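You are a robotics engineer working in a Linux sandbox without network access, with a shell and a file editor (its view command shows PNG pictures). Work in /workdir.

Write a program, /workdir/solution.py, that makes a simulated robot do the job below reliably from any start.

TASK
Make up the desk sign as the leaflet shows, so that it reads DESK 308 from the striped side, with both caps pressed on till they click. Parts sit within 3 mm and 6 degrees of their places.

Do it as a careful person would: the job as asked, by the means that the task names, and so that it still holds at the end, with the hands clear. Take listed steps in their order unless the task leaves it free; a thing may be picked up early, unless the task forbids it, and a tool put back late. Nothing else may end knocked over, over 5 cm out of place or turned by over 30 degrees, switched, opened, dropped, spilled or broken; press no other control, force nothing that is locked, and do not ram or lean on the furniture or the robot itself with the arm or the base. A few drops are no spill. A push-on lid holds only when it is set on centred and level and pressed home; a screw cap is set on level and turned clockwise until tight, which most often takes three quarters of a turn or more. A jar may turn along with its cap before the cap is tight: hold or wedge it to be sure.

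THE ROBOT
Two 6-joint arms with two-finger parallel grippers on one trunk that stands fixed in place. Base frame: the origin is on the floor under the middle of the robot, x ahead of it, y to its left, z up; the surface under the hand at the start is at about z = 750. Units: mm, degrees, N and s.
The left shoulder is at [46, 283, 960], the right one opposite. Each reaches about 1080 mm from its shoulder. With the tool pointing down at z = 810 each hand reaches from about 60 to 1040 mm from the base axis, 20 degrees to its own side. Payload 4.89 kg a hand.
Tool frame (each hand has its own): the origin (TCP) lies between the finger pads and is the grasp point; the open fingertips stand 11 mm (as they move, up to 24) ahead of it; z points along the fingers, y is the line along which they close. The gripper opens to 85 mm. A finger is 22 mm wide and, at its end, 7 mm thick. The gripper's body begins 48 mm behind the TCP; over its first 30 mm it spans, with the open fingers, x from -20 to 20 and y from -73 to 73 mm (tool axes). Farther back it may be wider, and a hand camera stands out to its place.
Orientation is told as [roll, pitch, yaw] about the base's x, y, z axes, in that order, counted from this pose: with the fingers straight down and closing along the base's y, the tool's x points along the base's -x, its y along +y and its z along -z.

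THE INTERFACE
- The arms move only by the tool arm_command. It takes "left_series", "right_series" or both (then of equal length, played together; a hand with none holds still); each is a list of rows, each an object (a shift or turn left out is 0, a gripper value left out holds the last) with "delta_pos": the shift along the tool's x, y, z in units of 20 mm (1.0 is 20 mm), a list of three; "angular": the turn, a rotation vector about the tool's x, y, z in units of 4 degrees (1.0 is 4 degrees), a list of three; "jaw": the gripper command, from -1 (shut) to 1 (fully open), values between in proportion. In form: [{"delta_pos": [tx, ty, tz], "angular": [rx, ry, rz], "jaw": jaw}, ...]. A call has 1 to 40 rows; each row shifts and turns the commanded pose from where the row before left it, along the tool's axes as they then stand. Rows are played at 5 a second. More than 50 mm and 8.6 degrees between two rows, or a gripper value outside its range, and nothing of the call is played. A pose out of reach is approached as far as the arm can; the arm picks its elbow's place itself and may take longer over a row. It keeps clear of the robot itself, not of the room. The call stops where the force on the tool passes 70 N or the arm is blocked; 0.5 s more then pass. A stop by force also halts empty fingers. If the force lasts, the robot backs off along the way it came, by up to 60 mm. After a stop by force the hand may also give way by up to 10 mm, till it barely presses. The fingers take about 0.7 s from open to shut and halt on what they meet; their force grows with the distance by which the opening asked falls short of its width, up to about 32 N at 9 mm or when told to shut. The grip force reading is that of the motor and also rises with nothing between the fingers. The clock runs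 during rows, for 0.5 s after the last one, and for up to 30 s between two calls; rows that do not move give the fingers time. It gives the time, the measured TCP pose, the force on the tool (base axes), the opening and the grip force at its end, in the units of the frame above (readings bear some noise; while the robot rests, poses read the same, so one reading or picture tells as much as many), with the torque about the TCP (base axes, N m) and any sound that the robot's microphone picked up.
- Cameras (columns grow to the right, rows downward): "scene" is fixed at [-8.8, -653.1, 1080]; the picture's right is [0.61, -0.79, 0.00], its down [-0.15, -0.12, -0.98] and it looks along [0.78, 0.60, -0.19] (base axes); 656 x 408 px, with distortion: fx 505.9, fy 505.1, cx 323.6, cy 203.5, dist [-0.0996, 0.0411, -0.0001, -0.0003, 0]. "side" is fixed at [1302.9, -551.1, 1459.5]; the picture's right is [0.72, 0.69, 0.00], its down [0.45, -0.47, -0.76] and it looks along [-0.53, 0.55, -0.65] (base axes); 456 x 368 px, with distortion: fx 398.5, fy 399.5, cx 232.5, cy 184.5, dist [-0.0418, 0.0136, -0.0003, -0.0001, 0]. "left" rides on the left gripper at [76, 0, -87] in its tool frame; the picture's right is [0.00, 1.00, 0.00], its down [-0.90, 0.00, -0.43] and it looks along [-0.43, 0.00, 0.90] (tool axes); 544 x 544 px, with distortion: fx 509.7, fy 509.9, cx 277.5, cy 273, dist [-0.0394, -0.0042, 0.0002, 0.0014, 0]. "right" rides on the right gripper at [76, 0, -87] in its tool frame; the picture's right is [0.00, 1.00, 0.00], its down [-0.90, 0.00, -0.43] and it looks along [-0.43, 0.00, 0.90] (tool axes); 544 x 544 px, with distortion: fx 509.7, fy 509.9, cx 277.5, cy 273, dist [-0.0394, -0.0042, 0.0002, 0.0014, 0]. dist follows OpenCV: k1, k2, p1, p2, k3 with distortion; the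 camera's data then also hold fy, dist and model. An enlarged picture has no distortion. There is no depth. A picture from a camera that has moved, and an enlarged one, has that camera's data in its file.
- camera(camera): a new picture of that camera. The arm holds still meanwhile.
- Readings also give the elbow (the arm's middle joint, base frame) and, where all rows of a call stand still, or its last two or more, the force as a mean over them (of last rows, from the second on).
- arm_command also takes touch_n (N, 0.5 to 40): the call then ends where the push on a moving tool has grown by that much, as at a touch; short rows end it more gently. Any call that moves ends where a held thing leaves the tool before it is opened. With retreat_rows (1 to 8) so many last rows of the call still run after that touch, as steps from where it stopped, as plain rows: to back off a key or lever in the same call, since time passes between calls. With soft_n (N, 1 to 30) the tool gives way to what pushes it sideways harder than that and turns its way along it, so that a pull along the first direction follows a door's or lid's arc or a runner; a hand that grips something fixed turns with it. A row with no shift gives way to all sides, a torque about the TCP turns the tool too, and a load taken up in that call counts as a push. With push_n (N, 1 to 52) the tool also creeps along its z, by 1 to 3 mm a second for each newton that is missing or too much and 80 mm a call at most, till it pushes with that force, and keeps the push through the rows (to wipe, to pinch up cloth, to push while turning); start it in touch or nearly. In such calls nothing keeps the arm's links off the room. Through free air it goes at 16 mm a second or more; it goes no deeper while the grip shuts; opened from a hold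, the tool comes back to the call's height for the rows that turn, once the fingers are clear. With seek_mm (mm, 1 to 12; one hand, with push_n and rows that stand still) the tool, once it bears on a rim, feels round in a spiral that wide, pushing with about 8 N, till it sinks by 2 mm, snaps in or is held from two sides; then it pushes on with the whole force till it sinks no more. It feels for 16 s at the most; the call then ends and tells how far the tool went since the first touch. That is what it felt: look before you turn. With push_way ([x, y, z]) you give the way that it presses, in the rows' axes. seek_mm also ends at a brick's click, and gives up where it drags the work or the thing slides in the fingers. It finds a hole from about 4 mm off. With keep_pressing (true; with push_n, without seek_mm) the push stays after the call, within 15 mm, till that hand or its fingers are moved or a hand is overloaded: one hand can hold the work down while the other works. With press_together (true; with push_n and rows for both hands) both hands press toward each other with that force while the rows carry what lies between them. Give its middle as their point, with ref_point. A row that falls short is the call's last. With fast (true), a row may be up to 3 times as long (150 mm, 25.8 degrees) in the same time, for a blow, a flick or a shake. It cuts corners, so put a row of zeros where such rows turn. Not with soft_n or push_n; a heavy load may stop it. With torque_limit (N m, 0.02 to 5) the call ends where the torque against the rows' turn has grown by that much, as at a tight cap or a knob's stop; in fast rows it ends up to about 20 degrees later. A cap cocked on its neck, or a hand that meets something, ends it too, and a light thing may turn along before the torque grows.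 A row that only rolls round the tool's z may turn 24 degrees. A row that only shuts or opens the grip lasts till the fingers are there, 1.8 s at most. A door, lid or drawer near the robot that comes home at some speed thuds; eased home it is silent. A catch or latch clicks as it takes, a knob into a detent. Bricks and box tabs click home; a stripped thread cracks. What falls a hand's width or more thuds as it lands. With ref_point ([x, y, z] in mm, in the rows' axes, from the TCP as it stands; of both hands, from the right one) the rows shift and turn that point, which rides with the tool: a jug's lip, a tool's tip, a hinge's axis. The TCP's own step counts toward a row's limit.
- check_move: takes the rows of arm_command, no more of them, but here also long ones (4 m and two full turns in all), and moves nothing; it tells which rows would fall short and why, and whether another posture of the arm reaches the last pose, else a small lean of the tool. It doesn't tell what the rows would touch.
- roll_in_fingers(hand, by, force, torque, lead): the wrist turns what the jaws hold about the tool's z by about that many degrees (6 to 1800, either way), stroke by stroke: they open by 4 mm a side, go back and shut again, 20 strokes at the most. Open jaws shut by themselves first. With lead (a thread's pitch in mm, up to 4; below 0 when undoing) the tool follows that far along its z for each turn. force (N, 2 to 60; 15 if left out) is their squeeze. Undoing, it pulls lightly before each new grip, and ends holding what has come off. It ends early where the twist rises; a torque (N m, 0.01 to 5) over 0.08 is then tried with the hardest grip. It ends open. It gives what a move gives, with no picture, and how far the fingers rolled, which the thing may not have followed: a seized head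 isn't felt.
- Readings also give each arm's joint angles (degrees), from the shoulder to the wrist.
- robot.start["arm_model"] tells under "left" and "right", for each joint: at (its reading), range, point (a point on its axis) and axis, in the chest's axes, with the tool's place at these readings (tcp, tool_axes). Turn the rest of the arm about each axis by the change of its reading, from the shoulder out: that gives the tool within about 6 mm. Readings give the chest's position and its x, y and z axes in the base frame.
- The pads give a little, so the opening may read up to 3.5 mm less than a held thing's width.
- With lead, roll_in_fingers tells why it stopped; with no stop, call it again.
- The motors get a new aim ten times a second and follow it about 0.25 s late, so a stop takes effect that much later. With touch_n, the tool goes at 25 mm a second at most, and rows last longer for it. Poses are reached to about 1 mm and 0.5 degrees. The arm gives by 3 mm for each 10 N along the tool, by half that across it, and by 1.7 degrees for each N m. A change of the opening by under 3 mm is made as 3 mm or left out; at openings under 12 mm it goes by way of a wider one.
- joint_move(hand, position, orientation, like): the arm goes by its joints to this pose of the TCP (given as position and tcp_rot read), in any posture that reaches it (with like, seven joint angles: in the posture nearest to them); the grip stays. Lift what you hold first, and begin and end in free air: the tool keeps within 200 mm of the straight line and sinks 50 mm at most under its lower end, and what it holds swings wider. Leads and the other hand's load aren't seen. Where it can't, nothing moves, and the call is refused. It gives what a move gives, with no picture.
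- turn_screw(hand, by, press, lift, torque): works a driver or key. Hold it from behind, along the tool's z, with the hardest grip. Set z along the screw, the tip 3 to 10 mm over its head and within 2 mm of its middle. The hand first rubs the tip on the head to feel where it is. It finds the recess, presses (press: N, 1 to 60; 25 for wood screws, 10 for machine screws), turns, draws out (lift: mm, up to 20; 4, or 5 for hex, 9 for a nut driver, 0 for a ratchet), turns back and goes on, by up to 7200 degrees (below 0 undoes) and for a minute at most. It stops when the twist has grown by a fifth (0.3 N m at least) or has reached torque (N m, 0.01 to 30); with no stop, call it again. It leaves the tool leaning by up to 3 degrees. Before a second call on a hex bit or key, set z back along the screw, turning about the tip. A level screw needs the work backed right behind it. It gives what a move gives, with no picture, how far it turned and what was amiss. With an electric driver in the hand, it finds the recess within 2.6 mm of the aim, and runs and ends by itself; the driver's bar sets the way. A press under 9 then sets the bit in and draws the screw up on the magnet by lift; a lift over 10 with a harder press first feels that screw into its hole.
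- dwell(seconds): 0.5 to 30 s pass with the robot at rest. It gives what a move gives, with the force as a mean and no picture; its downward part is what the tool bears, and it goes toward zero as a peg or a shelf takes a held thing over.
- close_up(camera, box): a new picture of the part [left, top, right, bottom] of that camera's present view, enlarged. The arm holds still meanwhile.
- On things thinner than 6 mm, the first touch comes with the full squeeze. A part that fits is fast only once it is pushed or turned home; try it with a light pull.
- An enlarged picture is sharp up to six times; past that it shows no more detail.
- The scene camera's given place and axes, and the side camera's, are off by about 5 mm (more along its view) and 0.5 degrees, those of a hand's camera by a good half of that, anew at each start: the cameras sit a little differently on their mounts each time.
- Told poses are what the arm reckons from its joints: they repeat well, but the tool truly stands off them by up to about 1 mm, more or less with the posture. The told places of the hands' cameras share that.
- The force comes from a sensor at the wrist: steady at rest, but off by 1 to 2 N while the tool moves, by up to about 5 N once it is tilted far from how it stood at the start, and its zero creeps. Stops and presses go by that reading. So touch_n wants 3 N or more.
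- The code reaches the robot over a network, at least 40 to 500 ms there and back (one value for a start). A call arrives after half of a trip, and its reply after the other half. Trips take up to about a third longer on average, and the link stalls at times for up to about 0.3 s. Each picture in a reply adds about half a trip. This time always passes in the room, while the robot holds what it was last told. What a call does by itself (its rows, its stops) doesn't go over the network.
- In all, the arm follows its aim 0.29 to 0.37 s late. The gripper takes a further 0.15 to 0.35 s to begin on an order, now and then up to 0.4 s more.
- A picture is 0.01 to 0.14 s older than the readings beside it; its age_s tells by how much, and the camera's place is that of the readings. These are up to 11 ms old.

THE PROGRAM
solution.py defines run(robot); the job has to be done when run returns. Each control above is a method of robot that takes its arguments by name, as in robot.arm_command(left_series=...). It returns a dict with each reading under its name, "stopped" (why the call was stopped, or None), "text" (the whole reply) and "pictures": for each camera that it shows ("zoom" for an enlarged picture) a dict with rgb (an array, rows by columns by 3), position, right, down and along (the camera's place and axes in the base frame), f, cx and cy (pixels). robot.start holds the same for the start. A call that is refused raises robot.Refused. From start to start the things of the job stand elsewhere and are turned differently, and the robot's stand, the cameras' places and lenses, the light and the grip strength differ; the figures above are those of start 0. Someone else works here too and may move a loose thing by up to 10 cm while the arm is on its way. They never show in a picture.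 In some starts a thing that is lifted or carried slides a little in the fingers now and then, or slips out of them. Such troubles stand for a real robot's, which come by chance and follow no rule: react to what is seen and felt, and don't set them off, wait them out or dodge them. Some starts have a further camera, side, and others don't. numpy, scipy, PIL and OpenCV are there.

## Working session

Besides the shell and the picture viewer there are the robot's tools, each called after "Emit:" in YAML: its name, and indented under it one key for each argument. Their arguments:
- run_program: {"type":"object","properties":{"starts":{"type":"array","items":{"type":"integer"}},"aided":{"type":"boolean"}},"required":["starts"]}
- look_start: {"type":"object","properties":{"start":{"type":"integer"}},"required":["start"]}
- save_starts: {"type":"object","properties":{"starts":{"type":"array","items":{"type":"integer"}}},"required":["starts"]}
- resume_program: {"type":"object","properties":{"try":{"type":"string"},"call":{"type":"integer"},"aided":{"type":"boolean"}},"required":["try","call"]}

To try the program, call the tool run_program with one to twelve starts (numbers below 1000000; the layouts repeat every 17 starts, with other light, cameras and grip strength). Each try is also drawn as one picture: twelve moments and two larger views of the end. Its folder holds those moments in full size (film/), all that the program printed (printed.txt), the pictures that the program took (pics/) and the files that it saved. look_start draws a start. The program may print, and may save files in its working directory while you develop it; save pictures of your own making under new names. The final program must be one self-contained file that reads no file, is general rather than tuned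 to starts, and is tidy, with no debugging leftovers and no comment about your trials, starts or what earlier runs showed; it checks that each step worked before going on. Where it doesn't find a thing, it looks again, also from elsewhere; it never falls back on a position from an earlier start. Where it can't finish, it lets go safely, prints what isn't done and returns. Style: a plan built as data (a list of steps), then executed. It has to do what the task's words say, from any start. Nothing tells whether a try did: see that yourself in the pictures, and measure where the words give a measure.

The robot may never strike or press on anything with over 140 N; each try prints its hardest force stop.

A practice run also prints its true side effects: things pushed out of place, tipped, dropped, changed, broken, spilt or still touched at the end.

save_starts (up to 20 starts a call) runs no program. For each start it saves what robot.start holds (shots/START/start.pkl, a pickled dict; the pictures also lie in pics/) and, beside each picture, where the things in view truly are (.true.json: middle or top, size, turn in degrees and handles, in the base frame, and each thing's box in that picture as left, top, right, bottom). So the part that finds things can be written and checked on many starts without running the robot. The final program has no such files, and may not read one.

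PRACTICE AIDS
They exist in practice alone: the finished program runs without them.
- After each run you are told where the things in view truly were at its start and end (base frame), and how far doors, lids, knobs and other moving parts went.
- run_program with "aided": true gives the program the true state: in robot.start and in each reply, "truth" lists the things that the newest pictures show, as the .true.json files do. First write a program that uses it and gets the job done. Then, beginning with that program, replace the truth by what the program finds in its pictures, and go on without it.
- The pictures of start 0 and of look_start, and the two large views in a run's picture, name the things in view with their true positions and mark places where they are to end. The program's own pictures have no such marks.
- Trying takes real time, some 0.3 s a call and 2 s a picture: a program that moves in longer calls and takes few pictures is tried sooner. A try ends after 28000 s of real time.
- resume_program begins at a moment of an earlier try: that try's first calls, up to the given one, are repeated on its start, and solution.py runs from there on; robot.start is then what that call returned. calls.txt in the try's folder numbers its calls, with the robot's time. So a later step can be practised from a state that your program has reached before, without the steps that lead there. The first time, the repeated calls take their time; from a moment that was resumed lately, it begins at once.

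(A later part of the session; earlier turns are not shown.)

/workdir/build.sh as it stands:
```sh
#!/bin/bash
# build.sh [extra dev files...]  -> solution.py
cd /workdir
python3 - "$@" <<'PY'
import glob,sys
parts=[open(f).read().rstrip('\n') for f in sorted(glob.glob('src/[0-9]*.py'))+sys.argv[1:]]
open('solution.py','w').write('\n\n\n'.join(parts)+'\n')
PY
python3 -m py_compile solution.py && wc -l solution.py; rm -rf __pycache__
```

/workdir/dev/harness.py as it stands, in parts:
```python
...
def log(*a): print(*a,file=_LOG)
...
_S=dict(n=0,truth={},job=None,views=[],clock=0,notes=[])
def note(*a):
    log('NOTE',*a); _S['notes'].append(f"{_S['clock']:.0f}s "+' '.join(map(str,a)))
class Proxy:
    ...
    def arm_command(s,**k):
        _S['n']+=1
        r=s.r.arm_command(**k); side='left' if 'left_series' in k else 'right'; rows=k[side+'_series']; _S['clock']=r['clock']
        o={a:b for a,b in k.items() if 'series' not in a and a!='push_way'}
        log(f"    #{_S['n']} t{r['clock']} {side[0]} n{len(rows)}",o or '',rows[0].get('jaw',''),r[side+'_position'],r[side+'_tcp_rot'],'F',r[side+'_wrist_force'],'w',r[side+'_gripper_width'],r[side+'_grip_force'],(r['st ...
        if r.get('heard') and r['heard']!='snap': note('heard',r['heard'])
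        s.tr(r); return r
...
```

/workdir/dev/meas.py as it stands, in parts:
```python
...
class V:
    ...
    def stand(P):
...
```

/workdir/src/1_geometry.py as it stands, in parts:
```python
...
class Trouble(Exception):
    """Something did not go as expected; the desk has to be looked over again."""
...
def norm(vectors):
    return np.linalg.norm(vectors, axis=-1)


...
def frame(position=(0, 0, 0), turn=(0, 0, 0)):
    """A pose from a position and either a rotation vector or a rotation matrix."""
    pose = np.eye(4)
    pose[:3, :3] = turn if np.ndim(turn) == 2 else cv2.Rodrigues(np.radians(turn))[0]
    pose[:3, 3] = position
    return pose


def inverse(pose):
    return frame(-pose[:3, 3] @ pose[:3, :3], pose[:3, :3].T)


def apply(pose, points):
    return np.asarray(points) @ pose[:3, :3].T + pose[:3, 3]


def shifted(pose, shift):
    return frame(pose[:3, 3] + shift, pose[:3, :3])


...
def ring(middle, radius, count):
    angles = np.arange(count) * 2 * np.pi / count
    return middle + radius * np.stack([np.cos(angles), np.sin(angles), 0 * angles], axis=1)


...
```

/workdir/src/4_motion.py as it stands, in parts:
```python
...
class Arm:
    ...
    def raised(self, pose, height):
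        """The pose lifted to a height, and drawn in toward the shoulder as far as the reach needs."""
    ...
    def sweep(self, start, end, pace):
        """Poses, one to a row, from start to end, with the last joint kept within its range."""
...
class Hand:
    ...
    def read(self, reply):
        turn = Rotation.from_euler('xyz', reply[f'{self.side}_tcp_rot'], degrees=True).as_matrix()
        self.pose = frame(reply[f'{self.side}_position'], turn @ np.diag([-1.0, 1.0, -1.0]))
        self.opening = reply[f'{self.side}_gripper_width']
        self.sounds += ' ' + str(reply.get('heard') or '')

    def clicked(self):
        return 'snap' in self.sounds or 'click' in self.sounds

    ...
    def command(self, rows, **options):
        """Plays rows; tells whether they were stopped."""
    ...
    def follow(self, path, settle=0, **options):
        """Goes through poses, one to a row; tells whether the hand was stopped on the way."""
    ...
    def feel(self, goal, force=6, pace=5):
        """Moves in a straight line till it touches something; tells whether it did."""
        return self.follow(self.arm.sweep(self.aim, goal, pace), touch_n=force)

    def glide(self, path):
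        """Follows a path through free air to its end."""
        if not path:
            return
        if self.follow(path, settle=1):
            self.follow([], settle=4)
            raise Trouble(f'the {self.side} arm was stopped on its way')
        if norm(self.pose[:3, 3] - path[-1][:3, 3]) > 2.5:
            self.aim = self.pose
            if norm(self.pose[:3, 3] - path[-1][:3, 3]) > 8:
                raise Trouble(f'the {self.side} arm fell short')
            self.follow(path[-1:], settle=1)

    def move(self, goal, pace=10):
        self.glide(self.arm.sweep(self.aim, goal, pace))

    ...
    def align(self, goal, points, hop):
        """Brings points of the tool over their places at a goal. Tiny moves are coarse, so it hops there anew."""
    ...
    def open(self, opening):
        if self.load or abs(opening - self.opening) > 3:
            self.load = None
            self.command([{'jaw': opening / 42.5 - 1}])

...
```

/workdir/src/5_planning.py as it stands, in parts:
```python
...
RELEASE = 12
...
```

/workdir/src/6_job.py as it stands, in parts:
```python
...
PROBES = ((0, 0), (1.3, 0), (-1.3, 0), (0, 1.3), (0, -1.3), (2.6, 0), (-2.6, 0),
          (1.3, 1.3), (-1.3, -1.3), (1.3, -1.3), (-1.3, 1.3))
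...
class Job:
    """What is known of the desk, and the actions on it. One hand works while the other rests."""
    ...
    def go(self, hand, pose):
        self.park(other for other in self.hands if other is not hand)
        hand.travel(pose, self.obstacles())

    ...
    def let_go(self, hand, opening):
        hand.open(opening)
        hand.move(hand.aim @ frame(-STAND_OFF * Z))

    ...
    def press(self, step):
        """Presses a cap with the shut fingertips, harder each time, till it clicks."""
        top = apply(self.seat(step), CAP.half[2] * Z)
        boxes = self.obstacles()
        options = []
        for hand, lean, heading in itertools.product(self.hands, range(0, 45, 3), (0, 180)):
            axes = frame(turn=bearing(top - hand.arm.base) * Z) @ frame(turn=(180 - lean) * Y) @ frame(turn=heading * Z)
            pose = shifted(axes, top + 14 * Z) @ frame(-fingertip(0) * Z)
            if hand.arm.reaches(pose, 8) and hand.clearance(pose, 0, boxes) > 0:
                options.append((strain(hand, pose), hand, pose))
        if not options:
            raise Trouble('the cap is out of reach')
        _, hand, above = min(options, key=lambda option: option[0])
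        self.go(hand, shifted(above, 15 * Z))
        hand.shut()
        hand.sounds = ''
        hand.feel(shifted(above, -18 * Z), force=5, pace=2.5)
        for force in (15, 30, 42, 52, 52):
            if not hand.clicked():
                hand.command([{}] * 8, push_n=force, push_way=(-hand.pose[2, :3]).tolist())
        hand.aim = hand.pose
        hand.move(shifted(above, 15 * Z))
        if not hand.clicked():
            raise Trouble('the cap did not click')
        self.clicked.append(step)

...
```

```bash
cd /workdir; for s in 17 21 24; do awk '/>> insert/{p=1} p; /<< insert/{p=0}' runs/017_start$s/log.txt | grep 'fit\|>> insert\|touch_n.: 8' | sed -e 's/\]\[[^d]*d / d /' -e 's/stopped in row.*/STOP/' -e 's/ F \[.*\] w/ w/' | cut -c1-110; done
```

```text
>> insert right the DESK tile in its slot [699.2  54.5 794.2][-130.6    0.     0. ]
   fit29 WORD [68] [588.7   2.4 940.3 d [ 0.4  0.3 -0. ] [-0.   0.  -0.1] sup 1.00 0.91 n 37
   fit30 STAND [68] [661.3  10.3 750.2 d [-0.  0.  0.] [0.  0.  0.1] sup 0.90 0.85 n 351
   fit31 WORD [70] [698.6  53.2 835.3 d [ 0.5  0.3 -0. ] [-0.   0.  -0.2] sup 1.00 0.91 n 37
   fit32 STAND [70] [661.   10.2 750.2 d [ 0.3 -0.2  0. ] [ 0.  0. -0.] sup 0.89 0.87 n 122
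    #73 t155.3 r n12 {'touch_n': 8}  [698.6, 54.3, 807.4] [-0.1, 0.0, 49.5] w 4.7 23.1  
>> insert right the 3 tile in its slot [658.1   6.9 794.2][-130.3    0.     0. ]
   fit37 DIGIT [98] [588.6   2.5 939.8 d [-0.4  0.1 -0. ] [-0.  -0.   0.6] sup 1.00 0.92 n 21
   fit38 STAND [98] [661.4  10.2 750.2 d [-0.   0.4  0. ] [ 0.   0.  -0.3] sup 0.88 0.84 n 336
   fit39 DIGIT [100] [659.1   7.1 834.7 d [-0.4  0.3 -0. ] [0.  0.  0.1] sup 1.00 0.92 n 21
   fit40 STAND [100] [661.3  10.2 750.2 d [ 0.1 -0.1  0. ] [ 0.  0. -0.] sup 0.88 0.71 n 149
    #105 t224.2 r n13 {'touch_n': 8}  [658.3, 7.4, 807.8] [-0.1, 0.0, 49.4] w 4.7 23.5 STOP
>> insert left the 0 tile in its slot [633.  -22.6 794.2][-130.3    0.     0. ]
   fit45 DIGIT [129] [590.8   1.9 941.3 d [-0.9  0.6  0. ] [ 0.   0.  -0.4] sup 0.95 0.89 n 21
   fit46 STAND [129] [661.2  10.8 750.2 d [-0.4 -0.1  0. ] [ 0.   0.  -0.1] sup 0.85 0.83 n 303
   fit47 DIGIT [131] [634.9 -22.9 835.4 d [-0.9  0.5  0. ] [ 0.  -0.  -0.2] sup 1.00 0.91 n 20
   fit48 STAND [131] [661.1  10.3 750.2 d [0.5 0.3 0. ] [ 0.   0.  -0.2] sup 0.83 0.74 n 216
    #135 t281.5 l n12 {'touch_n': 8}  [633.3, -22.8, 817.4] [0.3, 0.0, 49.6] w 4.7 23.3 STOP
    #147 t299.9 l n13 {'touch_n': 8}  [632.0, -23.9, 816.9] [0.2, 0.1, 49.9] w 4.7 23.3 STOP
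    #151 t306.1 l n13 {'touch_n': 8}  [634.0, -21.4, 818.0] [-0.3, 0.2, 49.4] w 4.7 23.0 STOP
    #155 t312.2 l n13 {'touch_n': 8}  [634.8, -23.5, 817.8] [0.2, 0.1, 49.9] w 4.7 22.9 STOP
    #158 t317.1 l n12 {'touch_n': 8}  [631.9, -21.9, 817.1] [-0.2, 0.1, 49.5] w 4.7 23.6 STOP
    #164 t326.4 l n13 {'touch_n': 8}  [631.9, -23.6, 816.8] [-0.1, 0.1, 49.6] w 4.7 23.2 STOP
    #170 t335.7 l n12 {'touch_n': 8}  [634.5, -20.8, 817.8] [-0.2, 0.2, 49.6] w 4.7 22.8 STOP
    #173 t340.4 l n12 {'touch_n': 8}  [633.0, -23.8, 817.5] [0.4, 0.1, 49.6] w 4.7 23.7 STOP
    #177 t346.7 l n12 {'touch_n': 8}  [633.0, -20.4, 817.9] [-0.2, 0.1, 49.6] w 4.7 23.4 STOP
    #182 t356.0 l n13 {'touch_n': 8}  [631.7, -23.0, 807.0] [0.2, 0.1, 49.7] w 4.7 23.6 STOP
>> insert left the 8 tile in its slot [608.1 -52.3 794.2][-130.3    0.     0. ]
   fit53 DIGIT [206] [587.9   2.4 938.9 d [-0.7  0.4  0. ] [-0. -0.  0.] sup 1.00 0.91 n 20
   fit54 STAND [206] [661.4  10.6 750.2 d [-0.3  0.1  0. ] [ 0.   0.  -0.1] sup 0.88 0.81 n 274
   fit55 DIGIT [208] [607.8 -51.4 834.3 d [-0.1 -0.3 -0. ] [-0.  -0.   0.2] sup 0.45 0.14 n 20
   fit56 STAND [208] [661.   10.6 750.2 d [ 0.2 -0.4  0. ] [0.  0.  0.1] sup 0.91 0.74 n 140
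    #212 t410.3 l n13 {'touch_n': 8}  [607.5, -51.7, 818.1] [-0.3, -0.3, 49.6] w 4.7 23.0 STOP
    #215 t414.9 l n12 {'touch_n': 8}  [607.4, -52.9, 818.6] [0.2, 0.0, 49.6] w 4.7 23.8 STOP
    #222 t425.6 l n13 {'touch_n': 8}  [609.0, -51.1, 819.1] [-0.2, -0.5, 49.7] w 4.7 23.2 STOP
    #226 t431.8 l n13 {'touch_n': 8}  [609.6, -53.1, 819.1] [-0.1, 0.0, 49.7] w 4.7 23.7 STOP
    #232 t442.6 l n13 {'touch_n': 8}  [607.2, -51.6, 808.3] [0.1, 0.0, 49.6] w 4.7 23.3 STOP
>> insert right the top rail on the posts [661.   10.5 825.2][49.7  0.   0. ]
   fit65 RAIL [260] [588.8   1.2 937.5 d [-0.  -0.5  3.2] [-0.  -0.8  0. ] sup 1.00 0.25 n 26
   fit66 STAND [260] [661.2   9.9 750.2 d [0.3 0.6 0. ] [ 0.   0.  -0.4] sup 0.86 0.85 n 215
   fit67 RAIL [262] [661.4   9.5 879.9 d [ 0.  -0.4  2.7] [-0.   0.1  0. ] sup 1.00 0.27 n 28
   fit68 STAND [262] [660.4   9.7 750.2 d [ 0.7 -0.5  0. ] [0. 0. 0.] sup 1.00 0.00 n 46
    #274 t521.5 r n20 {'touch_n': 8}  [660.9, 10.8, 844.8] [-0.4, 0.1, 49.4] w 15.8 25.3 STOP
>> insert left the left cap pressed on [732.   94.3 839.8][169.7   0.    0. ]
   fit110 CAP [403] [570.1  52.1 935.4 d [0.5 0.4 0. ] [ 0.  -0.  -0.5] sup 0.95 0.88 n 22
   fit111 STAND [403] [661.5  10.4 750.  d [-0.4  0.5  0. ] [ 0.  0. -0.] sup 0.87 0.83 n 195
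   fit112 CAP [405] [732.6  93.7 877.8 d [0.5 0.4 0. ] [ 0.  -0.  -0.5] sup 1.00 0.88 n 22
   fit113 STAND [405] [661.4   9.9 750.  d [0.5 0.2 0. ] [ 0.  0. -0.] sup 0.85 0.79 n 155
    #408 t814.0 l n11 {'touch_n': 8}  [733.5, 93.9, 859.6] [0.0, 0.2, -10.6] w 15.8 25.4 STOP
>> insert right the right cap pressed on [590.  -73.7 839.8][19.7  0.   0. ]
   fit119 CAP [433] [572.5  23.5 936.  d [-0.  -0.4 -0. ] [-0.   0.  -0.9] sup 0.90 0.86 n 21
   fit120 STAND [433] [661.4  10.  750.  d [0.  0.3 0. ] [ 0.   0.  -0.3] sup 0.81 0.76 n 228
   fit121 CAP [435] [588.9 -74.4 877.  d [-0.  -0.5 -0. ] [-0.   0.   0.6] sup 1.00 0.88 n 21
   fit122 STAND [435] [661.3  10.2 750.  d [-0.  -0.2  0. ] [0.  0.  0.1] sup 0.83 0.78 n 168
    #438 t873.2 r n11 {'touch_n': 8}  [589.2, -73.3, 859.2] [0.1, 0.0, 19.2] w 15.5 25.9 STOP
>> insert left the DESK tile in its slot [910.8 -31.4 793.8][110.   0.   0.]
   fit32 WORD [89] [899.9 142.8 911.9 d [-1.2  0.8  0. ] [ 0. -0. -1.] sup 1.00 0.87 n 26
   fit33 STAND [89] [890.8  23.2 749.8 d [0.  0.1 0. ] [ 0.   0.  -0.3] sup 0.92 0.90 n 347
   fit34 WORD [91] [911.3 -32.3 834.9 d [-1.2  0.1  0. ] [-0.  -0.   0.1] sup 1.00 0.87 n 26
   fit35 STAND [91] [890.9  23.2 749.8 d [-0.1 -0.1  0. ] [0.  0.  0.1] sup 0.94 0.93 n 123
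    #95 t182.9 l n13 {'touch_n': 8}  [909.6, -27.4, 806.1] [0.2, -20.2, -70.5] w 4.8 24.5 STOP
>> insert left the 3 tile in its slot [889.5  27.4 793.8][109.8   0.    0. ]
   fit42 DIGIT [144] [905.2  11.5 943.5 d [ 0.3 -0.1  0. ] [ 0.  -0.   0.9] sup 1.00 0.90 n 20
   fit43 STAND [144] [890.9  23.1 749.8 d [0.  0.1 0. ] [ 0.   0.  -0.1] sup 0.84 0.83 n 295
   fit44 DIGIT [146] [889.4  25.7 836.  d [-0.4 -0.6 -0. ] [ 0.   0.  -0.8] sup 0.78 0.35 n 23
   fit45 STAND [146] [890.8  23.4 749.8 d [ 0.3 -0.   0. ] [0.  0.  0.1] sup 0.86 0.78 n 94
    #154 t291.1 l n12 {'touch_n': 8}  [888.7, 28.2, 817.5] [-0.2, 4.5, 109.6] w 4.8 24.2 STOP
    #159 t299.2 l n13 {'touch_n': 8}  [888.8, 29.5, 807.5] [-0.1, 4.6, 109.6] w 4.8 24.2  
>> insert left the 0 tile in its slot [876.5  63.8 793.8][109.8   0.    0. ]
   fit50 DIGIT [182] [905.1  96.  936.9 d [-0.9  0.4  0. ] [ 0.  -0.  -0.6] sup 1.00 0.89 n 18
   fit51 STAND [182] [891.   23.1 749.8 d [0.1 0.1 0. ] [ 0.  0. -0.] sup 0.88 0.80 n 311
   fit52 DIGIT [184] [876.5  63.1 834.4 d [-0.9  0.5 -0. ] [-0. -0. -1.] sup 1.00 0.89 n 16
   fit53 STAND [184] [890.8  23.  749.8 d [0.  0.2 0. ] [ 0.   0.  -0.1] sup 0.86 0.82 n 214
    #187 t346.9 l n13 {'touch_n': 8}  [876.5, 64.3, 816.2] [-0.1, 0.3, -70.4] w 4.8 24.4 STOP
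    #193 t356.3 l n12 {'touch_n': 8}  [875.9, 64.9, 806.5] [0.0, 0.6, -70.3] w 4.8 24.5 STOP
>> insert left the 8 tile in its slot [863.1 100.  793.8][109.7   0.    0. ]
   fit58 DIGIT [216] [903.8  96.9 937.5 d [-0.7  0.2  0. ] [-0.  0. -0.] sup 1.00 0.89 n 16
   fit59 STAND [216] [891.1  23.1 749.8 d [ 0.3 -0.3  0. ] [0.  0.  0.1] sup 0.86 0.84 n 283
   fit60 DIGIT [218] [863.5  97.3 835.2 d [-3.   0.4  0. ] [ 0.  -0.   0.6] sup 0.57 0.44 n 14
   fit61 STAND [218] [890.9  22.8 749.8 d [-0.2  0.2  0. ] [ 0.   0.  -0.1] sup 0.88 0.86 n 133
    #221 t403.6 l n12 {'touch_n': 8}  [863.7, 100.3, 805.8] [-0.2, -0.1, -70.0] w 4.8 25.0 STOP
>> insert left the top rail on the posts [891.1  22.7 824.8][109.8   0.    0. ]
   fit70 RAIL [246] [899.3 109.5 924.1 d [0.  0.4 1.2] [ 0.   1.5 -0.1] sup 0.97 0.29 n 29
   fit71 STAND [246] [891.1  22.8 749.8 d [0.1 0.  0. ] [ 0.  0. -0.] sup 0.64 0.61 n 210
   fit72 RAIL [248] [887.1  23.5 875.7 d [ 0.   0.3 -0.6] [ 0.   1.4 -0.1] sup 1.00 0.31 n 31
   fit73 STAND [248] [891.   23.7 749.8 d [ 0.9 -0.2  0. ] [ 0.  0. -0.] sup 1.00 0.00 n 51
    #256 t461.1 l n20 {'touch_n': 8}  [890.4, 24.0, 844.5] [0.0, -5.0, -70.2] w 16.1 26.8  
>> insert right the DESK tile in its slot [941.6 -65.5 794. ][-168.    0.    0.]
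   fit56 WORD [108] [792.9 -46.  928.8 d [ 1.   0.6 -0. ] [ 0.  0. -0.] sup 1.00 0.90 n 34
   fit57 STAND [108] [885.5 -79.  750.  d [-0.5  1.6  0. ] [0.  0.  0.3] sup 0.90 0.84 n 336
   fit58 WORD [110] [941.4 -66.9 835.6 d [ 1.1  0.4 -0. ] [ 0.  -0.   0.3] sup 1.00 0.90 n 34
   fit59 STAND [110] [885.5 -80.7 750.  d [0.4 1.6 0. ] [ 0.  0. -0.] sup 0.91 0.88 n 107
    #114 t238.7 r n12 {'touch_n': 8}  [941.5, -67.8, 807.1] [-0.1, -10.1, 12.1] w 4.8 28.4  
>> insert right the 3 tile in its slot [880.7 -78.7 794. ][-168.1    0.     0. ]
   fit64 DIGIT [139] [821.8 -39.5 940.5 d [-0.4  0.4 -0. ] [-0.   0.   0.5] sup 1.00 0.91 n 22
   fit65 STAND [139] [885.  -79.3 750.  d [0.5 1.4 0. ] [0.  0.  0.3] sup 0.84 0.60 n 328
   fit66 DIGIT [141] [881.6 -80.3 837.1 d [-0.4  0.8 -0. ] [ 0.  -0.  -0.7] sup 0.96 0.85 n 23
   fit67 STAND [141] [885.2 -80.1 750.  d [-0.1  0.9  0. ] [ 0.  0. -0.] sup 0.93 0.86 n 150
    #148 t305.9 r n11 {'touch_n': 8}  [882.3, -79.6, 809.3] [-0.5, 0.0, 12.2] w 4.8 28.0  
>> insert left the 0 tile in its slot [842.7 -86.8 794. ][-168.1    0.     0. ]
   fit72 DIGIT [172] [794.9 -47.2 928.9 d [-0.2  0.2  0. ] [-0.   0.  -0.6] sup 0.96 0.85 n 23
   fit73 STAND [172] [884.5 -78.  750.  d [ 0.7 -0.   0. ] [0.  0.  0.1] sup 0.92 0.86 n 298
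   fit74 DIGIT [174] [842.2 -87.5 836.  d [-0.2  0.2  0. ] [ 0.   0.  -0.3] sup 0.86 0.77 n 21
   fit75 STAND [174] [884.8 -78.1 750.  d [-0.2  0.2  0. ] [ 0.   0.  -0.1] sup 0.90 0.53 n 175
    #176 t357.0 l n12 {'touch_n': 8}  [838.8, -88.2, 818.8] [-0.2, -9.9, 12.2] w 4.8 28.4 STOP
    #182 t365.6 l n13 {'touch_n': 8}  [839.0, -87.8, 818.4] [0.1, -10.1, 12.1] w 4.8 27.9 STOP
    #187 t372.6 l n12 {'touch_n': 8}  [840.2, -87.3, 818.6] [0.0, -10.0, 12.0] w 4.8 28.5 STOP
    #191 t378.2 l n13 {'touch_n': 8}  [840.6, -89.1, 819.7] [0.0, -9.6, 12.0] w 4.8 27.8 STOP
    #195 t385.2 l n13 {'touch_n': 8}  [840.1, -86.8, 808.6] [0.0, -9.6, 12.0] w 4.8 28.2 STOP
>> insert left the 8 tile in its slot [804.7 -94.5 794. ][-168.1    0.     0. ]
   fit80 DIGIT [219] [807.4 -31.1 935.  d [-0.6  0.3 -0. ] [ 0.   0.  -0.7] sup 1.00 0.90 n 17
   fit81 STAND [219] [884.7 -78.  750.  d [0.5 0.3 0. ] [0.  0.  0.1] sup 0.88 0.73 n 278
   fit82 DIGIT [221] [804.9 -93.3 834.5 d [-1.8 -0.7 -0. ] [0.  0.  0.2] sup 0.25 0.00 n 16
   fit83 STAND [221] [884.6 -77.9 750.  d [ 0.1 -0.1  0. ] [ 0.  0. -0.] sup 0.86 0.68 n 132
    #228 t441.2 l n13 {'touch_n': 8}  [803.7, -94.6, 806.9] [0.2, 0.2, 12.0] w 4.8 28.3 STOP
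>> insert right the top rail on the posts [885.3 -77.8 825. ][11.9  0.   0. ]
   fit92 RAIL [256] [823.1 -40.8 933.7 d [-0.  -0.6  0.6] [-0.  -0.2  0.2] sup 0.96 0.24 n 26
   fit93 STAND [256] [884.8 -79.1 750.  d [0.8 1.2 0. ] [0.  0.  0.3] sup 0.71 0.53 n 166
   fit94 RAIL [258] [884.7 -79.8 874.7 d [ 0.  -0.6 -0.3] [-0.   0.1  0.2] sup 1.00 0.25 n 25
   fit95 STAND [258] [886.9 -79.5 750.  d [-2.   0.8  0. ] [ 0.   0.  -0.1] sup 1.00 0.00 n 44
    #264 t505.9 r n21 {'touch_n': 8}  [885.1, -79.5, 844.0] [0.0, -0.2, 12.1] w 16.0 30.8 STOP
>> insert right the left cap pressed on [992.6 -54.9 839.8][11.9  0.   0. ]
   fit101 CAP [291] [755.4 -55.1 892.7 d [ 1.1 -0.8  0. ] [-0.   0.  -0.3] sup 1.00 0.87 n 24
   fit102 STAND [291] [885.7 -78.7 750.  d [-0.4  1.2  0. ] [0.  0.  0.3] sup 0.93 0.92 n 158
   fit103 CAP [294] [994.9 -55.9 877.2 d [ 1.1 -0.7  0. ] [-0.   0.  -0.3] sup 1.00 0.88 n 25
   fit104 STAND [294] [885.2 -79.9 750.  d [0.7 1.  0. ] [ 0.   0.  -0.9] sup 0.71 0.69 n 48
    #298 t571.0 r n11 {'touch_n': 8}  [988.2, -56.4, 868.7] [-0.3, -25.4, 12.3] w 15.7 31.3 STOP
    #304 t579.4 r n11 {'touch_n': 8}  [987.5, -56.7, 868.8] [0.1, -25.3, 12.1] w 15.7 30.4 STOP
    #311 t589.4 r n11 {'touch_n': 8}  [989.9, -55.9, 868.8] [-0.2, -25.1, 12.7] w 15.7 31.1 STOP
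    #316 t596.6 r n11 {'touch_n': 8}  [988.3, -58.4, 866.8] [-0.3, -25.0, 12.1] w 15.7 31.3 STOP
    #323 t606.6 r n10 {'touch_n': 8}  [988.2, -54.8, 868.8] [-0.1, -25.5, 12.4] w 15.7 31.1 STOP
    #326 t610.9 r n10 {'touch_n': 8}  [985.5, -56.8, 868.8] [0.2, -25.4, 12.3] w 15.7 30.9 STOP
    #329 t615.3 r n10 {'touch_n': 8}  [991.7, -56.3, 868.9] [0.2, -25.7, 12.3] w 15.7 30.9 STOP
    #335 t624.3 r n11 {'touch_n': 8}  [987.7, -58.3, 862.2] [0.0, -25.3, 11.9] w 15.7 30.4 STOP
```

```bash
cd /workdir; cat dev/t7.py dev/showfit.py mont.py; nproc; free -g | head -2
```

```text
from lib import *
import time
for name in ('016_start17','016_start18','016_start21'):
    r=Run(name); ns=sorted(r.meta); vs=[r.view(n) for n in ns[:12]]
    leaf=find_leaflet(vs); S=Thing(STAND,fit(STAND,likely_poses(STAND,vs,[])[0],vs,(4,4,0,0,0,2)).pose)
    K=[leaf,S]; print(ps(leaf.pose),leaf.shape.half)
    for f in (find_blocks,find_rail,find_spots):
        t=time.time(); N=f(vs,K); K+=N; print(f.__name__,round(time.time()-t,1),[(t.label,t.position.round()) for t in N] if f is find_spots else '')
    for side,cal in (('left',ns[12:16]),('right',ns[16:20])):
        M=r.M[side]; print(side,M[:3,3],turn_of(M))
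        fs=[fit(STAND,S.pose,[v],(6,6,6,0,0,2),solids([k for k in K if k is not S and k.label!='spot'])) for v in [r.view(n) for n in cal]+[v for v in vs if v.side==side]]
        for f in fs: print('   ',ps(f.pose),round(f.support,2),round(f.weakest,2),f.samples)
        P=calibrate([f for f in fs if f.support>.55 and f.weakest>.45 and f.samples>200],M); print(' ->',ps(P),M[:3,3],turn_of(M))
from lib import *
ims=[]
for a in sys.argv[1:]:
    r,ii=a.split(':'); r=Run(r)
    for i in ii.split(','):
        if i[0]=='p': ims.append(draw(r.view(int(i[1:])),[])); continue
        A=r.args(int(i)); f=fit(*A); print(ps(f.pose),round(f.support,2),round(f.weakest,2),[round(t.hits(f.pose).mean(),2) for t in f.traces])
        ims+=[draw(v,[f]) for v in A[2]]
mont(ims,'/workdir/pics/m1.png',min(len(ims),3 if len(ims) in (3,5,6,9) else 4),440)
import sys, cv2, numpy as np
def mont(files, out, cols, w=None):
    ims=[cv2.imread(f) if isinstance(f,str) else f for f in files]
    if w: ims=[cv2.resize(i,(w,int(i.shape[0]*w/i.shape[1])),interpolation=cv2.INTER_AREA) for i in ims]
    H=max(i.shape[0] for i in ims); W=max(i.shape[1] for i in ims)
    rows=(len(ims)+cols-1)//cols
    M=np.zeros((rows*H,cols*W,3),np.uint8)
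    for k,i in enumerate(ims):
        M[k//cols*H:k//cols*H+i.shape[0],k%cols*W:k%cols*W+i.shape[1]]=i
    cv2.imwrite(out,M)
if __name__=='__main__':
    mont(sys.argv[4:],sys.argv[1],int(sys.argv[2]),int(sys.argv[3]) or None)
2
               total        used        free      shared  buff/cache   available
Mem:               3           0           3           0           0           3
```

```bash
cd /workdir; python3 - <<'E'
import re
p='src/4_motion.py'; s=open(p).read()
old=s[s.index("    def glide(self, path):"):s.index("    def move(self, goal, pace=10):")]
new='''    def glide(self, path):
        """Follows a path through free air to its end."""
        for _ in range(3):
            if path and self.follow(path, settle=1):
                self.follow([], settle=4)
                raise Trouble(f'the {self.side} arm was stopped on its way')
            if norm((self.pose - self.aim)[:3, 3]) < 2.5:
                return
            path, self.aim = self.arm.sweep(self.pose, self.aim, 10), self.pose
        raise Trouble(f'the {self.side} arm fell short')

'''
s=s.replace(old,new)
s=s.replace('''    def glide(self, path):''','''    def push(self, force, **options):
        """Presses straight down."""
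        self.command([{}] * 8, push_n=force, push_way=(-self.pose[2, :3]).tolist(), **options)
        self.aim = self.pose

    def glide(self, path):''')
open(p,'w').write(s)
p='src/6_job.py'; s=open(p).read()
s=s.replace("""                hand.command([{}] * 8, push_n=force, push_way=(-hand.pose[2, :3]).tolist())
        hand.aim = hand.pose
""","""                hand.push(force)
""")
open(p,'w').write(s)
E
cat > dev/x_insert.py <<'E'
# experiment: insertion strategies
def insert(self, hand, step, end):
    goal = end @ inverse(hand.load.pose)
    half = hand.load.shape.half
    feet = apply(hand.load.pose, [(-half[0], 0, -half[2]), (half[0], 0, -half[2])])
    self.go(hand, hand.arm.raised(goal, goal[2, 3] + step.depth + 30))
    R=self.stand.pose[:3,:3]
    isin=lambda: hand.pose[2, 3] - goal[2, 3] < 2.8
    def down(aim,f):
        above = shifted(aim, (step.depth + 3) * Z)
        hand.feel(above); hand.align(above, feet, 5 * above[:3, 1] + 3 * Z)
        hand.feel(shifted(aim, -(f/2) * Z), force=f, pace=1.5)
    def up(): hand.move(shifted(hand.aim, max(5, goal[2, 3]+step.depth + 7 - hand.aim[2, 3]) * Z))
    way=lambda: (-hand.pose[2, :3]).tolist()
    def seek(aim):
        down(aim,4)
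        if isin(): return '='
        hand.command([{}]*2,push_n=8,seek_mm=4,push_way=way()); hand.aim=hand.pose
        log('TEXT',_S['text'][-330:].replace('\n',' '))
    def hard(aim): down(aim,16)
    def soft(aim):
        down(aim,4)
        if isin(): return '='
        hand.command([{}]*12,push_n=10,soft_n=1,push_way=way()); hand.aim=hand.pose
    def wig(aim):
        down(aim,4)
        if isin(): return '='
        c=hand.aim
        for r,n in ((1.3,8),(2.3,12),(3.3,16)):
            path=[shifted(c,p) for p in ring(np.zeros(3),r,n)]
            hand.follow(path+[c],push_n=4,push_way=way())
            if hand.pose[2,3]<c[2,3]-3: break
        hand.push(6)
    def getin(aim):
        for probe in PROBES:
            seek(shifted(aim,R[:,:2]@probe))
            if isin(): return shifted(aim,(hand.pose-aim)[:3,3]*(1,1,0))
            up()
        raise Trouble('no in')
    c=getin(goal); note(step.name,'lean',round(np.degrees(np.arccos(-goal[2,2]))),'centre',(c-goal)[:3,3]@R)
    if step.part not in '08':
        for S in (seek,wig,soft,hard):
            if S is hard and step.clicks: continue
            out=[]
            for r,a0 in ((.8,0),(1.6,30),(2.6,60)):
                for a in range(a0,360,90):
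                    if hand.clicked(): break
                    up(); t=_S['clock']; log('TRIAL',S.__name__,r,a)
                    k=S(shifted(c,R@frame(turn=a*Z)[:3,0]*r))
                    d=((hand.pose-c)[:3,3]@R)
                    out.append(f"{k or ('+' if isin() else 'F')}{d[0]:.1f},{d[1]:.1f}"+('' if isin() else f",{d[2]:.1f}"))
                    if isin() and norm(d[:2])>.7: c=shifted(c,R@(d*(1,1,0))*(1-.4/norm(d[:2])))
                out.append('|')
            note('  ',S.__name__,' '.join(out))
        if not hand.clicked(): up(); c=getin(c)
        note('   end centre',(c-goal)[:3,3]@R)
    self.let_go(hand, hand.opening + RELEASE)
Job.insert=insert
def sits(self,step):
    try: note('sits',_sits(self,step))
    except Trouble: self.stale=True
    return True
_sits=Job.sits; Job.sits=sits
E
sed -i "s/rows=k\[side+'_series'\]; _S\['clock'\]=r\['clock'\]/rows=k[side+'_series']; _S['clock']=r['clock']; _S['text']=r['text']/" dev/harness.py
./build.sh dev/x_insert.py dev/harness.py
```

```text
1566 solution.py
```

Emit:
run_program:
  starts: [24]

```text
start 24: the program ran to its end; ended at 3476 s after 1803 calls; force stops 0; side effects: none; picture: runs/018_start24/film.png
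truly, at the start (base frame, mm): sign stand middle [885.0, -78.0, 795.0], turned -168.0 degrees; word tile middle [869.0, -293.0, 784.0], turned -68.0 degrees; number three tile middle [896.0, -363.0, 784.0], turned -68.0 degrees; number zero tile middle [793.0, 260.0, 784.0], turned -122.0 degrees; number eight tile middle [851.0, 354.0, 784.0], turned -122.0 degrees; top rail middle [582.0, -18.0, 757.0], turned 102.0 degrees; post cap middle [713.0, -285.0, 758.0], turned -15.0 degrees; post cap middle [704.0, 61.0, 758.0], turned -28.0 degrees; number five tile middle [822.0, 307.0, 784.0], turned -122.0 degrees; slotted block middle [822.0, 307.0, 759.0], turned -122.0 degrees
truly, at the end (base frame, mm): sign stand middle [884.0, -93.0, 795.0], turned -161.0 degrees; word tile middle [938.0, -74.0, 799.0], turned -161.0 degrees; number three tile middle [866.0, -22.0, 752.0], turned -165.0 degrees; number zero tile middle [843.0, -107.0, 794.0], turned -161.0 degrees; number eight tile middle [806.0, -119.0, 794.0], turned -161.0 degrees; top rail middle [879.0, -27.0, 762.0], turned 10.0 degrees; post cap middle [780.0, -128.0, 840.0], turned 9.0 degrees; post cap middle [988.0, -58.0, 840.0], turned -48.0 degrees
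the DESK tile in its slot: the  is not where it was
The sign is made up.
```

```bash
cd /workdir; cat runs/018_start24/notes.txt; grep TEXT runs/018_start24/log.txt | head -5
```

```text
129s TROUBLE in advance the  is not where it was
358s the DESK tile in its slot lean 10 centre [-0.3  3.3  0. ]
574s    seek +5.5,1.8 +1.6,3.1 =-0.7,0.2 +-0.7,0.0 | =1.1,0.1 +-1.4,-3.2 =-1.1,-0.3 +0.7,-0.2 | +0.4,0.9 +1.4,-1.7 +-0.5,-2.8 +2.0,-0.5 |
748s    wig +0.7,0.0 +0.2,-0.0 +-0.8,0.1 +0.1,-0.4 | +1.1,0.1 +-0.9,0.9 =-2.0,0.1 +-0.2,-0.3 | +0.8,2.4 =-1.5,0.7 +-1.3,-0.9 +1.6,-0.2 |
872s    soft =0.3,0.2 =-0.3,0.3 =-1.5,0.2 =-1.0,-0.1 | =2.0,0.1 =-0.4,0.3 +-1.2,-0.3 +0.9,-0.2 | F1.9,2.5,8.0 +-3.6,0.8 F-1.1,-2.7,8.7 +2.1,-0.6 |
1015s    hard +-0.3,0.1 +-1.3,0.5 +-2.5,0.1 +-1.1,-0.5 | +0.2,0.5 +-2.3,0.7 +-2.0,-0.6 +0.0,-0.6 | F-0.0,2.6,4.5 +-1.5,0.3 +-0.4,-0.7 +2.9,-0.2 |
1027s    end centre [-1.9  4.   0. ]
1047s sits False
1112s the 3 tile in its slot lean 0 centre [ 2.  -9.5  0. ]
1211s    seek =0.8,0.0 =0.0,0.6 =-0.8,-0.1 =0.2,-0.9 | =1.4,0.7 =-0.8,1.0 =-1.2,-0.7 =1.0,-1.6 | =1.6,1.8 =-2.6,0.8 =-1.4,-2.1 =2.4,-1.4 |
1294s    wig =1.2,-0.5 =-0.0,0.4 =-0.9,0.1 =-0.1,-0.5 | =1.6,0.8 =-0.5,1.4 =-1.9,-0.9 =0.8,-1.0 | =0.8,2.2 =-2.0,1.1 =-1.4,-2.1 =1.9,-1.1 |
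1372s    soft =0.3,-0.2 =-0.3,0.7 =-0.7,-0.1 =-0.1,-0.8 | =1.4,0.9 =-0.8,1.0 =-1.2,-0.8 =0.6,-1.6 | =1.5,2.4 =-2.2,1.3 =-1.1,-2.2 =2.2,-1.1 |
1475s    hard +1.0,-0.1 +0.3,0.8 +-0.8,-0.2 +-0.4,-0.7 | +1.7,0.7 +-0.7,1.4 +-1.6,-1.0 +0.8,-1.8 | +1.6,2.3 +-2.2,1.2 +-1.7,-2.8 +2.0,-1.7 |
1481s    end centre [  2.7 -13.6   0. ]
1499s sits False
1537s the 0 tile in its slot lean 10 centre [ 1.3 -0.8  0. ]
1549s sits True
1585s the 8 tile in its slot lean 0 centre [-0.3  0.2  0. ]
1597s sits True
1784s the top rail on the posts lean 0 centre [ 0.4 -0.7  0. ]
1930s    seek =-0.0,0.3 =-0.8,1.0 =-1.1,-0.2 =-0.4,-0.8 | =1.2,0.7 =-1.1,1.4 =-1.3,-0.6 =0.6,-1.1 | =1.2,2.4 =-1.8,0.8 =-0.6,-2.1 =2.0,-1.1 |
2056s    wig =0.6,0.2 =-0.1,1.0 =-0.9,0.3 =-0.3,-0.5 | =0.9,1.1 =-1.2,1.0 =-0.7,-1.0 =0.3,-1.1 | =0.8,1.9 +-1.6,1.1 +-0.5,-2.8 =2.0,-1.1 |
2193s    soft =0.6,-0.5 =0.1,0.4 =-0.8,-0.2 =-0.1,-0.8 | =1.0,0.8 =-0.9,1.4 =-0.7,-0.7 =0.6,-1.4 | =1.6,1.8 +-1.2,0.9 =-1.7,-2.7 =1.7,-0.9 |
2356s    hard +0.2,-0.8 +-0.2,0.9 +-1.2,0.1 +-0.6,-0.6 | +0.9,0.9 +-0.2,1.0 +-1.9,-0.6 +0.0,-1.6 | +1.5,1.9 +-1.8,-0.2 +-1.5,-3.0 +2.2,-1.8 |
2369s    end centre [-3.7 -4.6  0. ]
2496s the left cap pressed on lean 25 centre [0.4 2.4 0. ]
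2614s    seek +-0.9,-0.3 =0.2,0.6 +-0.3,-0.1 +0.1,-0.2 | +0.4,0.4 +0.0,0.4 +-0.3,-0.1 +-0.0,-0.1 | +0.1,-0.3 +-0.4,-0.1 +0.1,0.0 +0.3,0.5 |
2781s    wig +0.0,-0.5 +-0.2,0.4 =-0.5,0.0 +0.2,-0.3 | +-0.0,0.6 +-0.3,0.3 +-0.2,-0.2 +0.6,-0.2 | +0.5,0.6 +-1.0,0.7 +-1.0,-0.4 +2.0,-0.4 |
2910s    soft =0.2,0.1 =0.2,0.4 +-0.5,0.3 +0.0,0.4 | +-0.0,0.6 +0.6,0.5 +-1.0,-0.1 +-0.1,-0.2 | F1.0,2.0,6.8 F-2.4,1.4,6.5 F-1.5,-1.9,6.4 F2.3,-1.3,6.5 |
2920s    end centre [0.4 2.9 0. ]
2940s sits True
3005s the right cap pressed on lean 0 centre [0.6 1.5 0. ]
3126s    seek +-0.5,-0.0 =-0.0,0.5 +-0.2,0.5 +0.4,0.8 | +-0.1,0.0 +-0.2,0.2 +-0.3,-0.5 +-0.3,-0.4 | +-0.1,0.0 +-0.5,-0.3 +-0.2,-0.2 +-0.2,0.3 |
3289s    wig +0.2,0.0 +0.0,0.2 =-0.7,0.1 =-0.3,-0.3 | +0.2,0.1 +-0.3,0.6 +-0.6,-1.0 +0.4,-0.9 | +0.3,0.7 +-0.7,0.4 +-0.4,-0.7 +1.6,-1.5 |
3425s    soft +0.2,-0.0 +0.1,-0.5 +-0.5,-0.5 =-0.1,-0.4 | +0.1,-0.1 +-0.1,0.1 +0.1,-0.2 +-0.1,-0.7 | F0.9,2.2,7.4 F-2.9,1.3,7.1 F-1.5,-2.4,7.0 F2.2,-1.6,7.3 |
3432s    end centre [ 1.  -0.8  0. ]
3448s sits True
END 3475.8s undone 0
TEXT int angles: [13.6, 76.5, 0.0, 17.0, 102.4, 89.8, 1.5] right_elbow: [460.0, -316.1, 1058.9] right joints allow a turn about the tool's z of: [170.0, -170.0] the right tool went since the first touch: [3.4, -2.3, -6.0] chest position: [-0.1, -0.1, 960.0] chest axes: [[1.0, 0.0, 0.0002], [0.0, 1.0, -0.0001], [-0.0002, 0.0001, 1.0]]
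TEXT urn about the tool's z of: [170.0, -170.0] the right tool went since the first touch: [-0.6, -2.4, -7.3] chest position: [-0.0, -0.1, 960.0] chest axes: [[1.0, 0.0, 0.0], [0.0, 1.0, 0.0], [0.0, 0.0, 1.0]] stopped in row 2 (right hand): it sank and bears again, or is held from two sides; the commanded pose is now the measured one
TEXT urn about the tool's z of: [170.0, -170.0] the right tool went since the first touch: [-1.2, -2.5, -8.9] chest position: [-0.0, -0.1, 960.0] chest axes: [[1.0, 0.0, 0.0], [0.0, 1.0, 0.0], [0.0, 0.0, 1.0]] stopped in row 2 (right hand): it sank and bears again, or is held from two sides; the commanded pose is now the measured one
TEXT ched as far as the arm can: row 2 (row 2: the arm is stretched; short by 0.0 mm and 0.0 degrees) right joints allow a turn about the tool's z of: [170.0, -170.0] the right tool went since the first touch: [-2.3, -1.8, -2.5] chest position: [-0.2, -0.1, 960.0] chest axes: [[1.0, 0.0, 0.0003], [0.0, 1.0, 0.0], [-0.0003, 0.0, 1.0]]
TEXT z of: [170.0, -170.0] the right tool went since the first touch: [-0.1, -4.3, -10.1] chest position: [-0.2, 0.0, 960.0] chest axes: [[1.0, 0.0001, 0.0002], [-0.0001, 1.0, -0.0001], [-0.0002, 0.0001, 1.0]] stopped in row 2 (right hand): it sank and bears again, or is held from two sides; the commanded pose is now the measured one
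```

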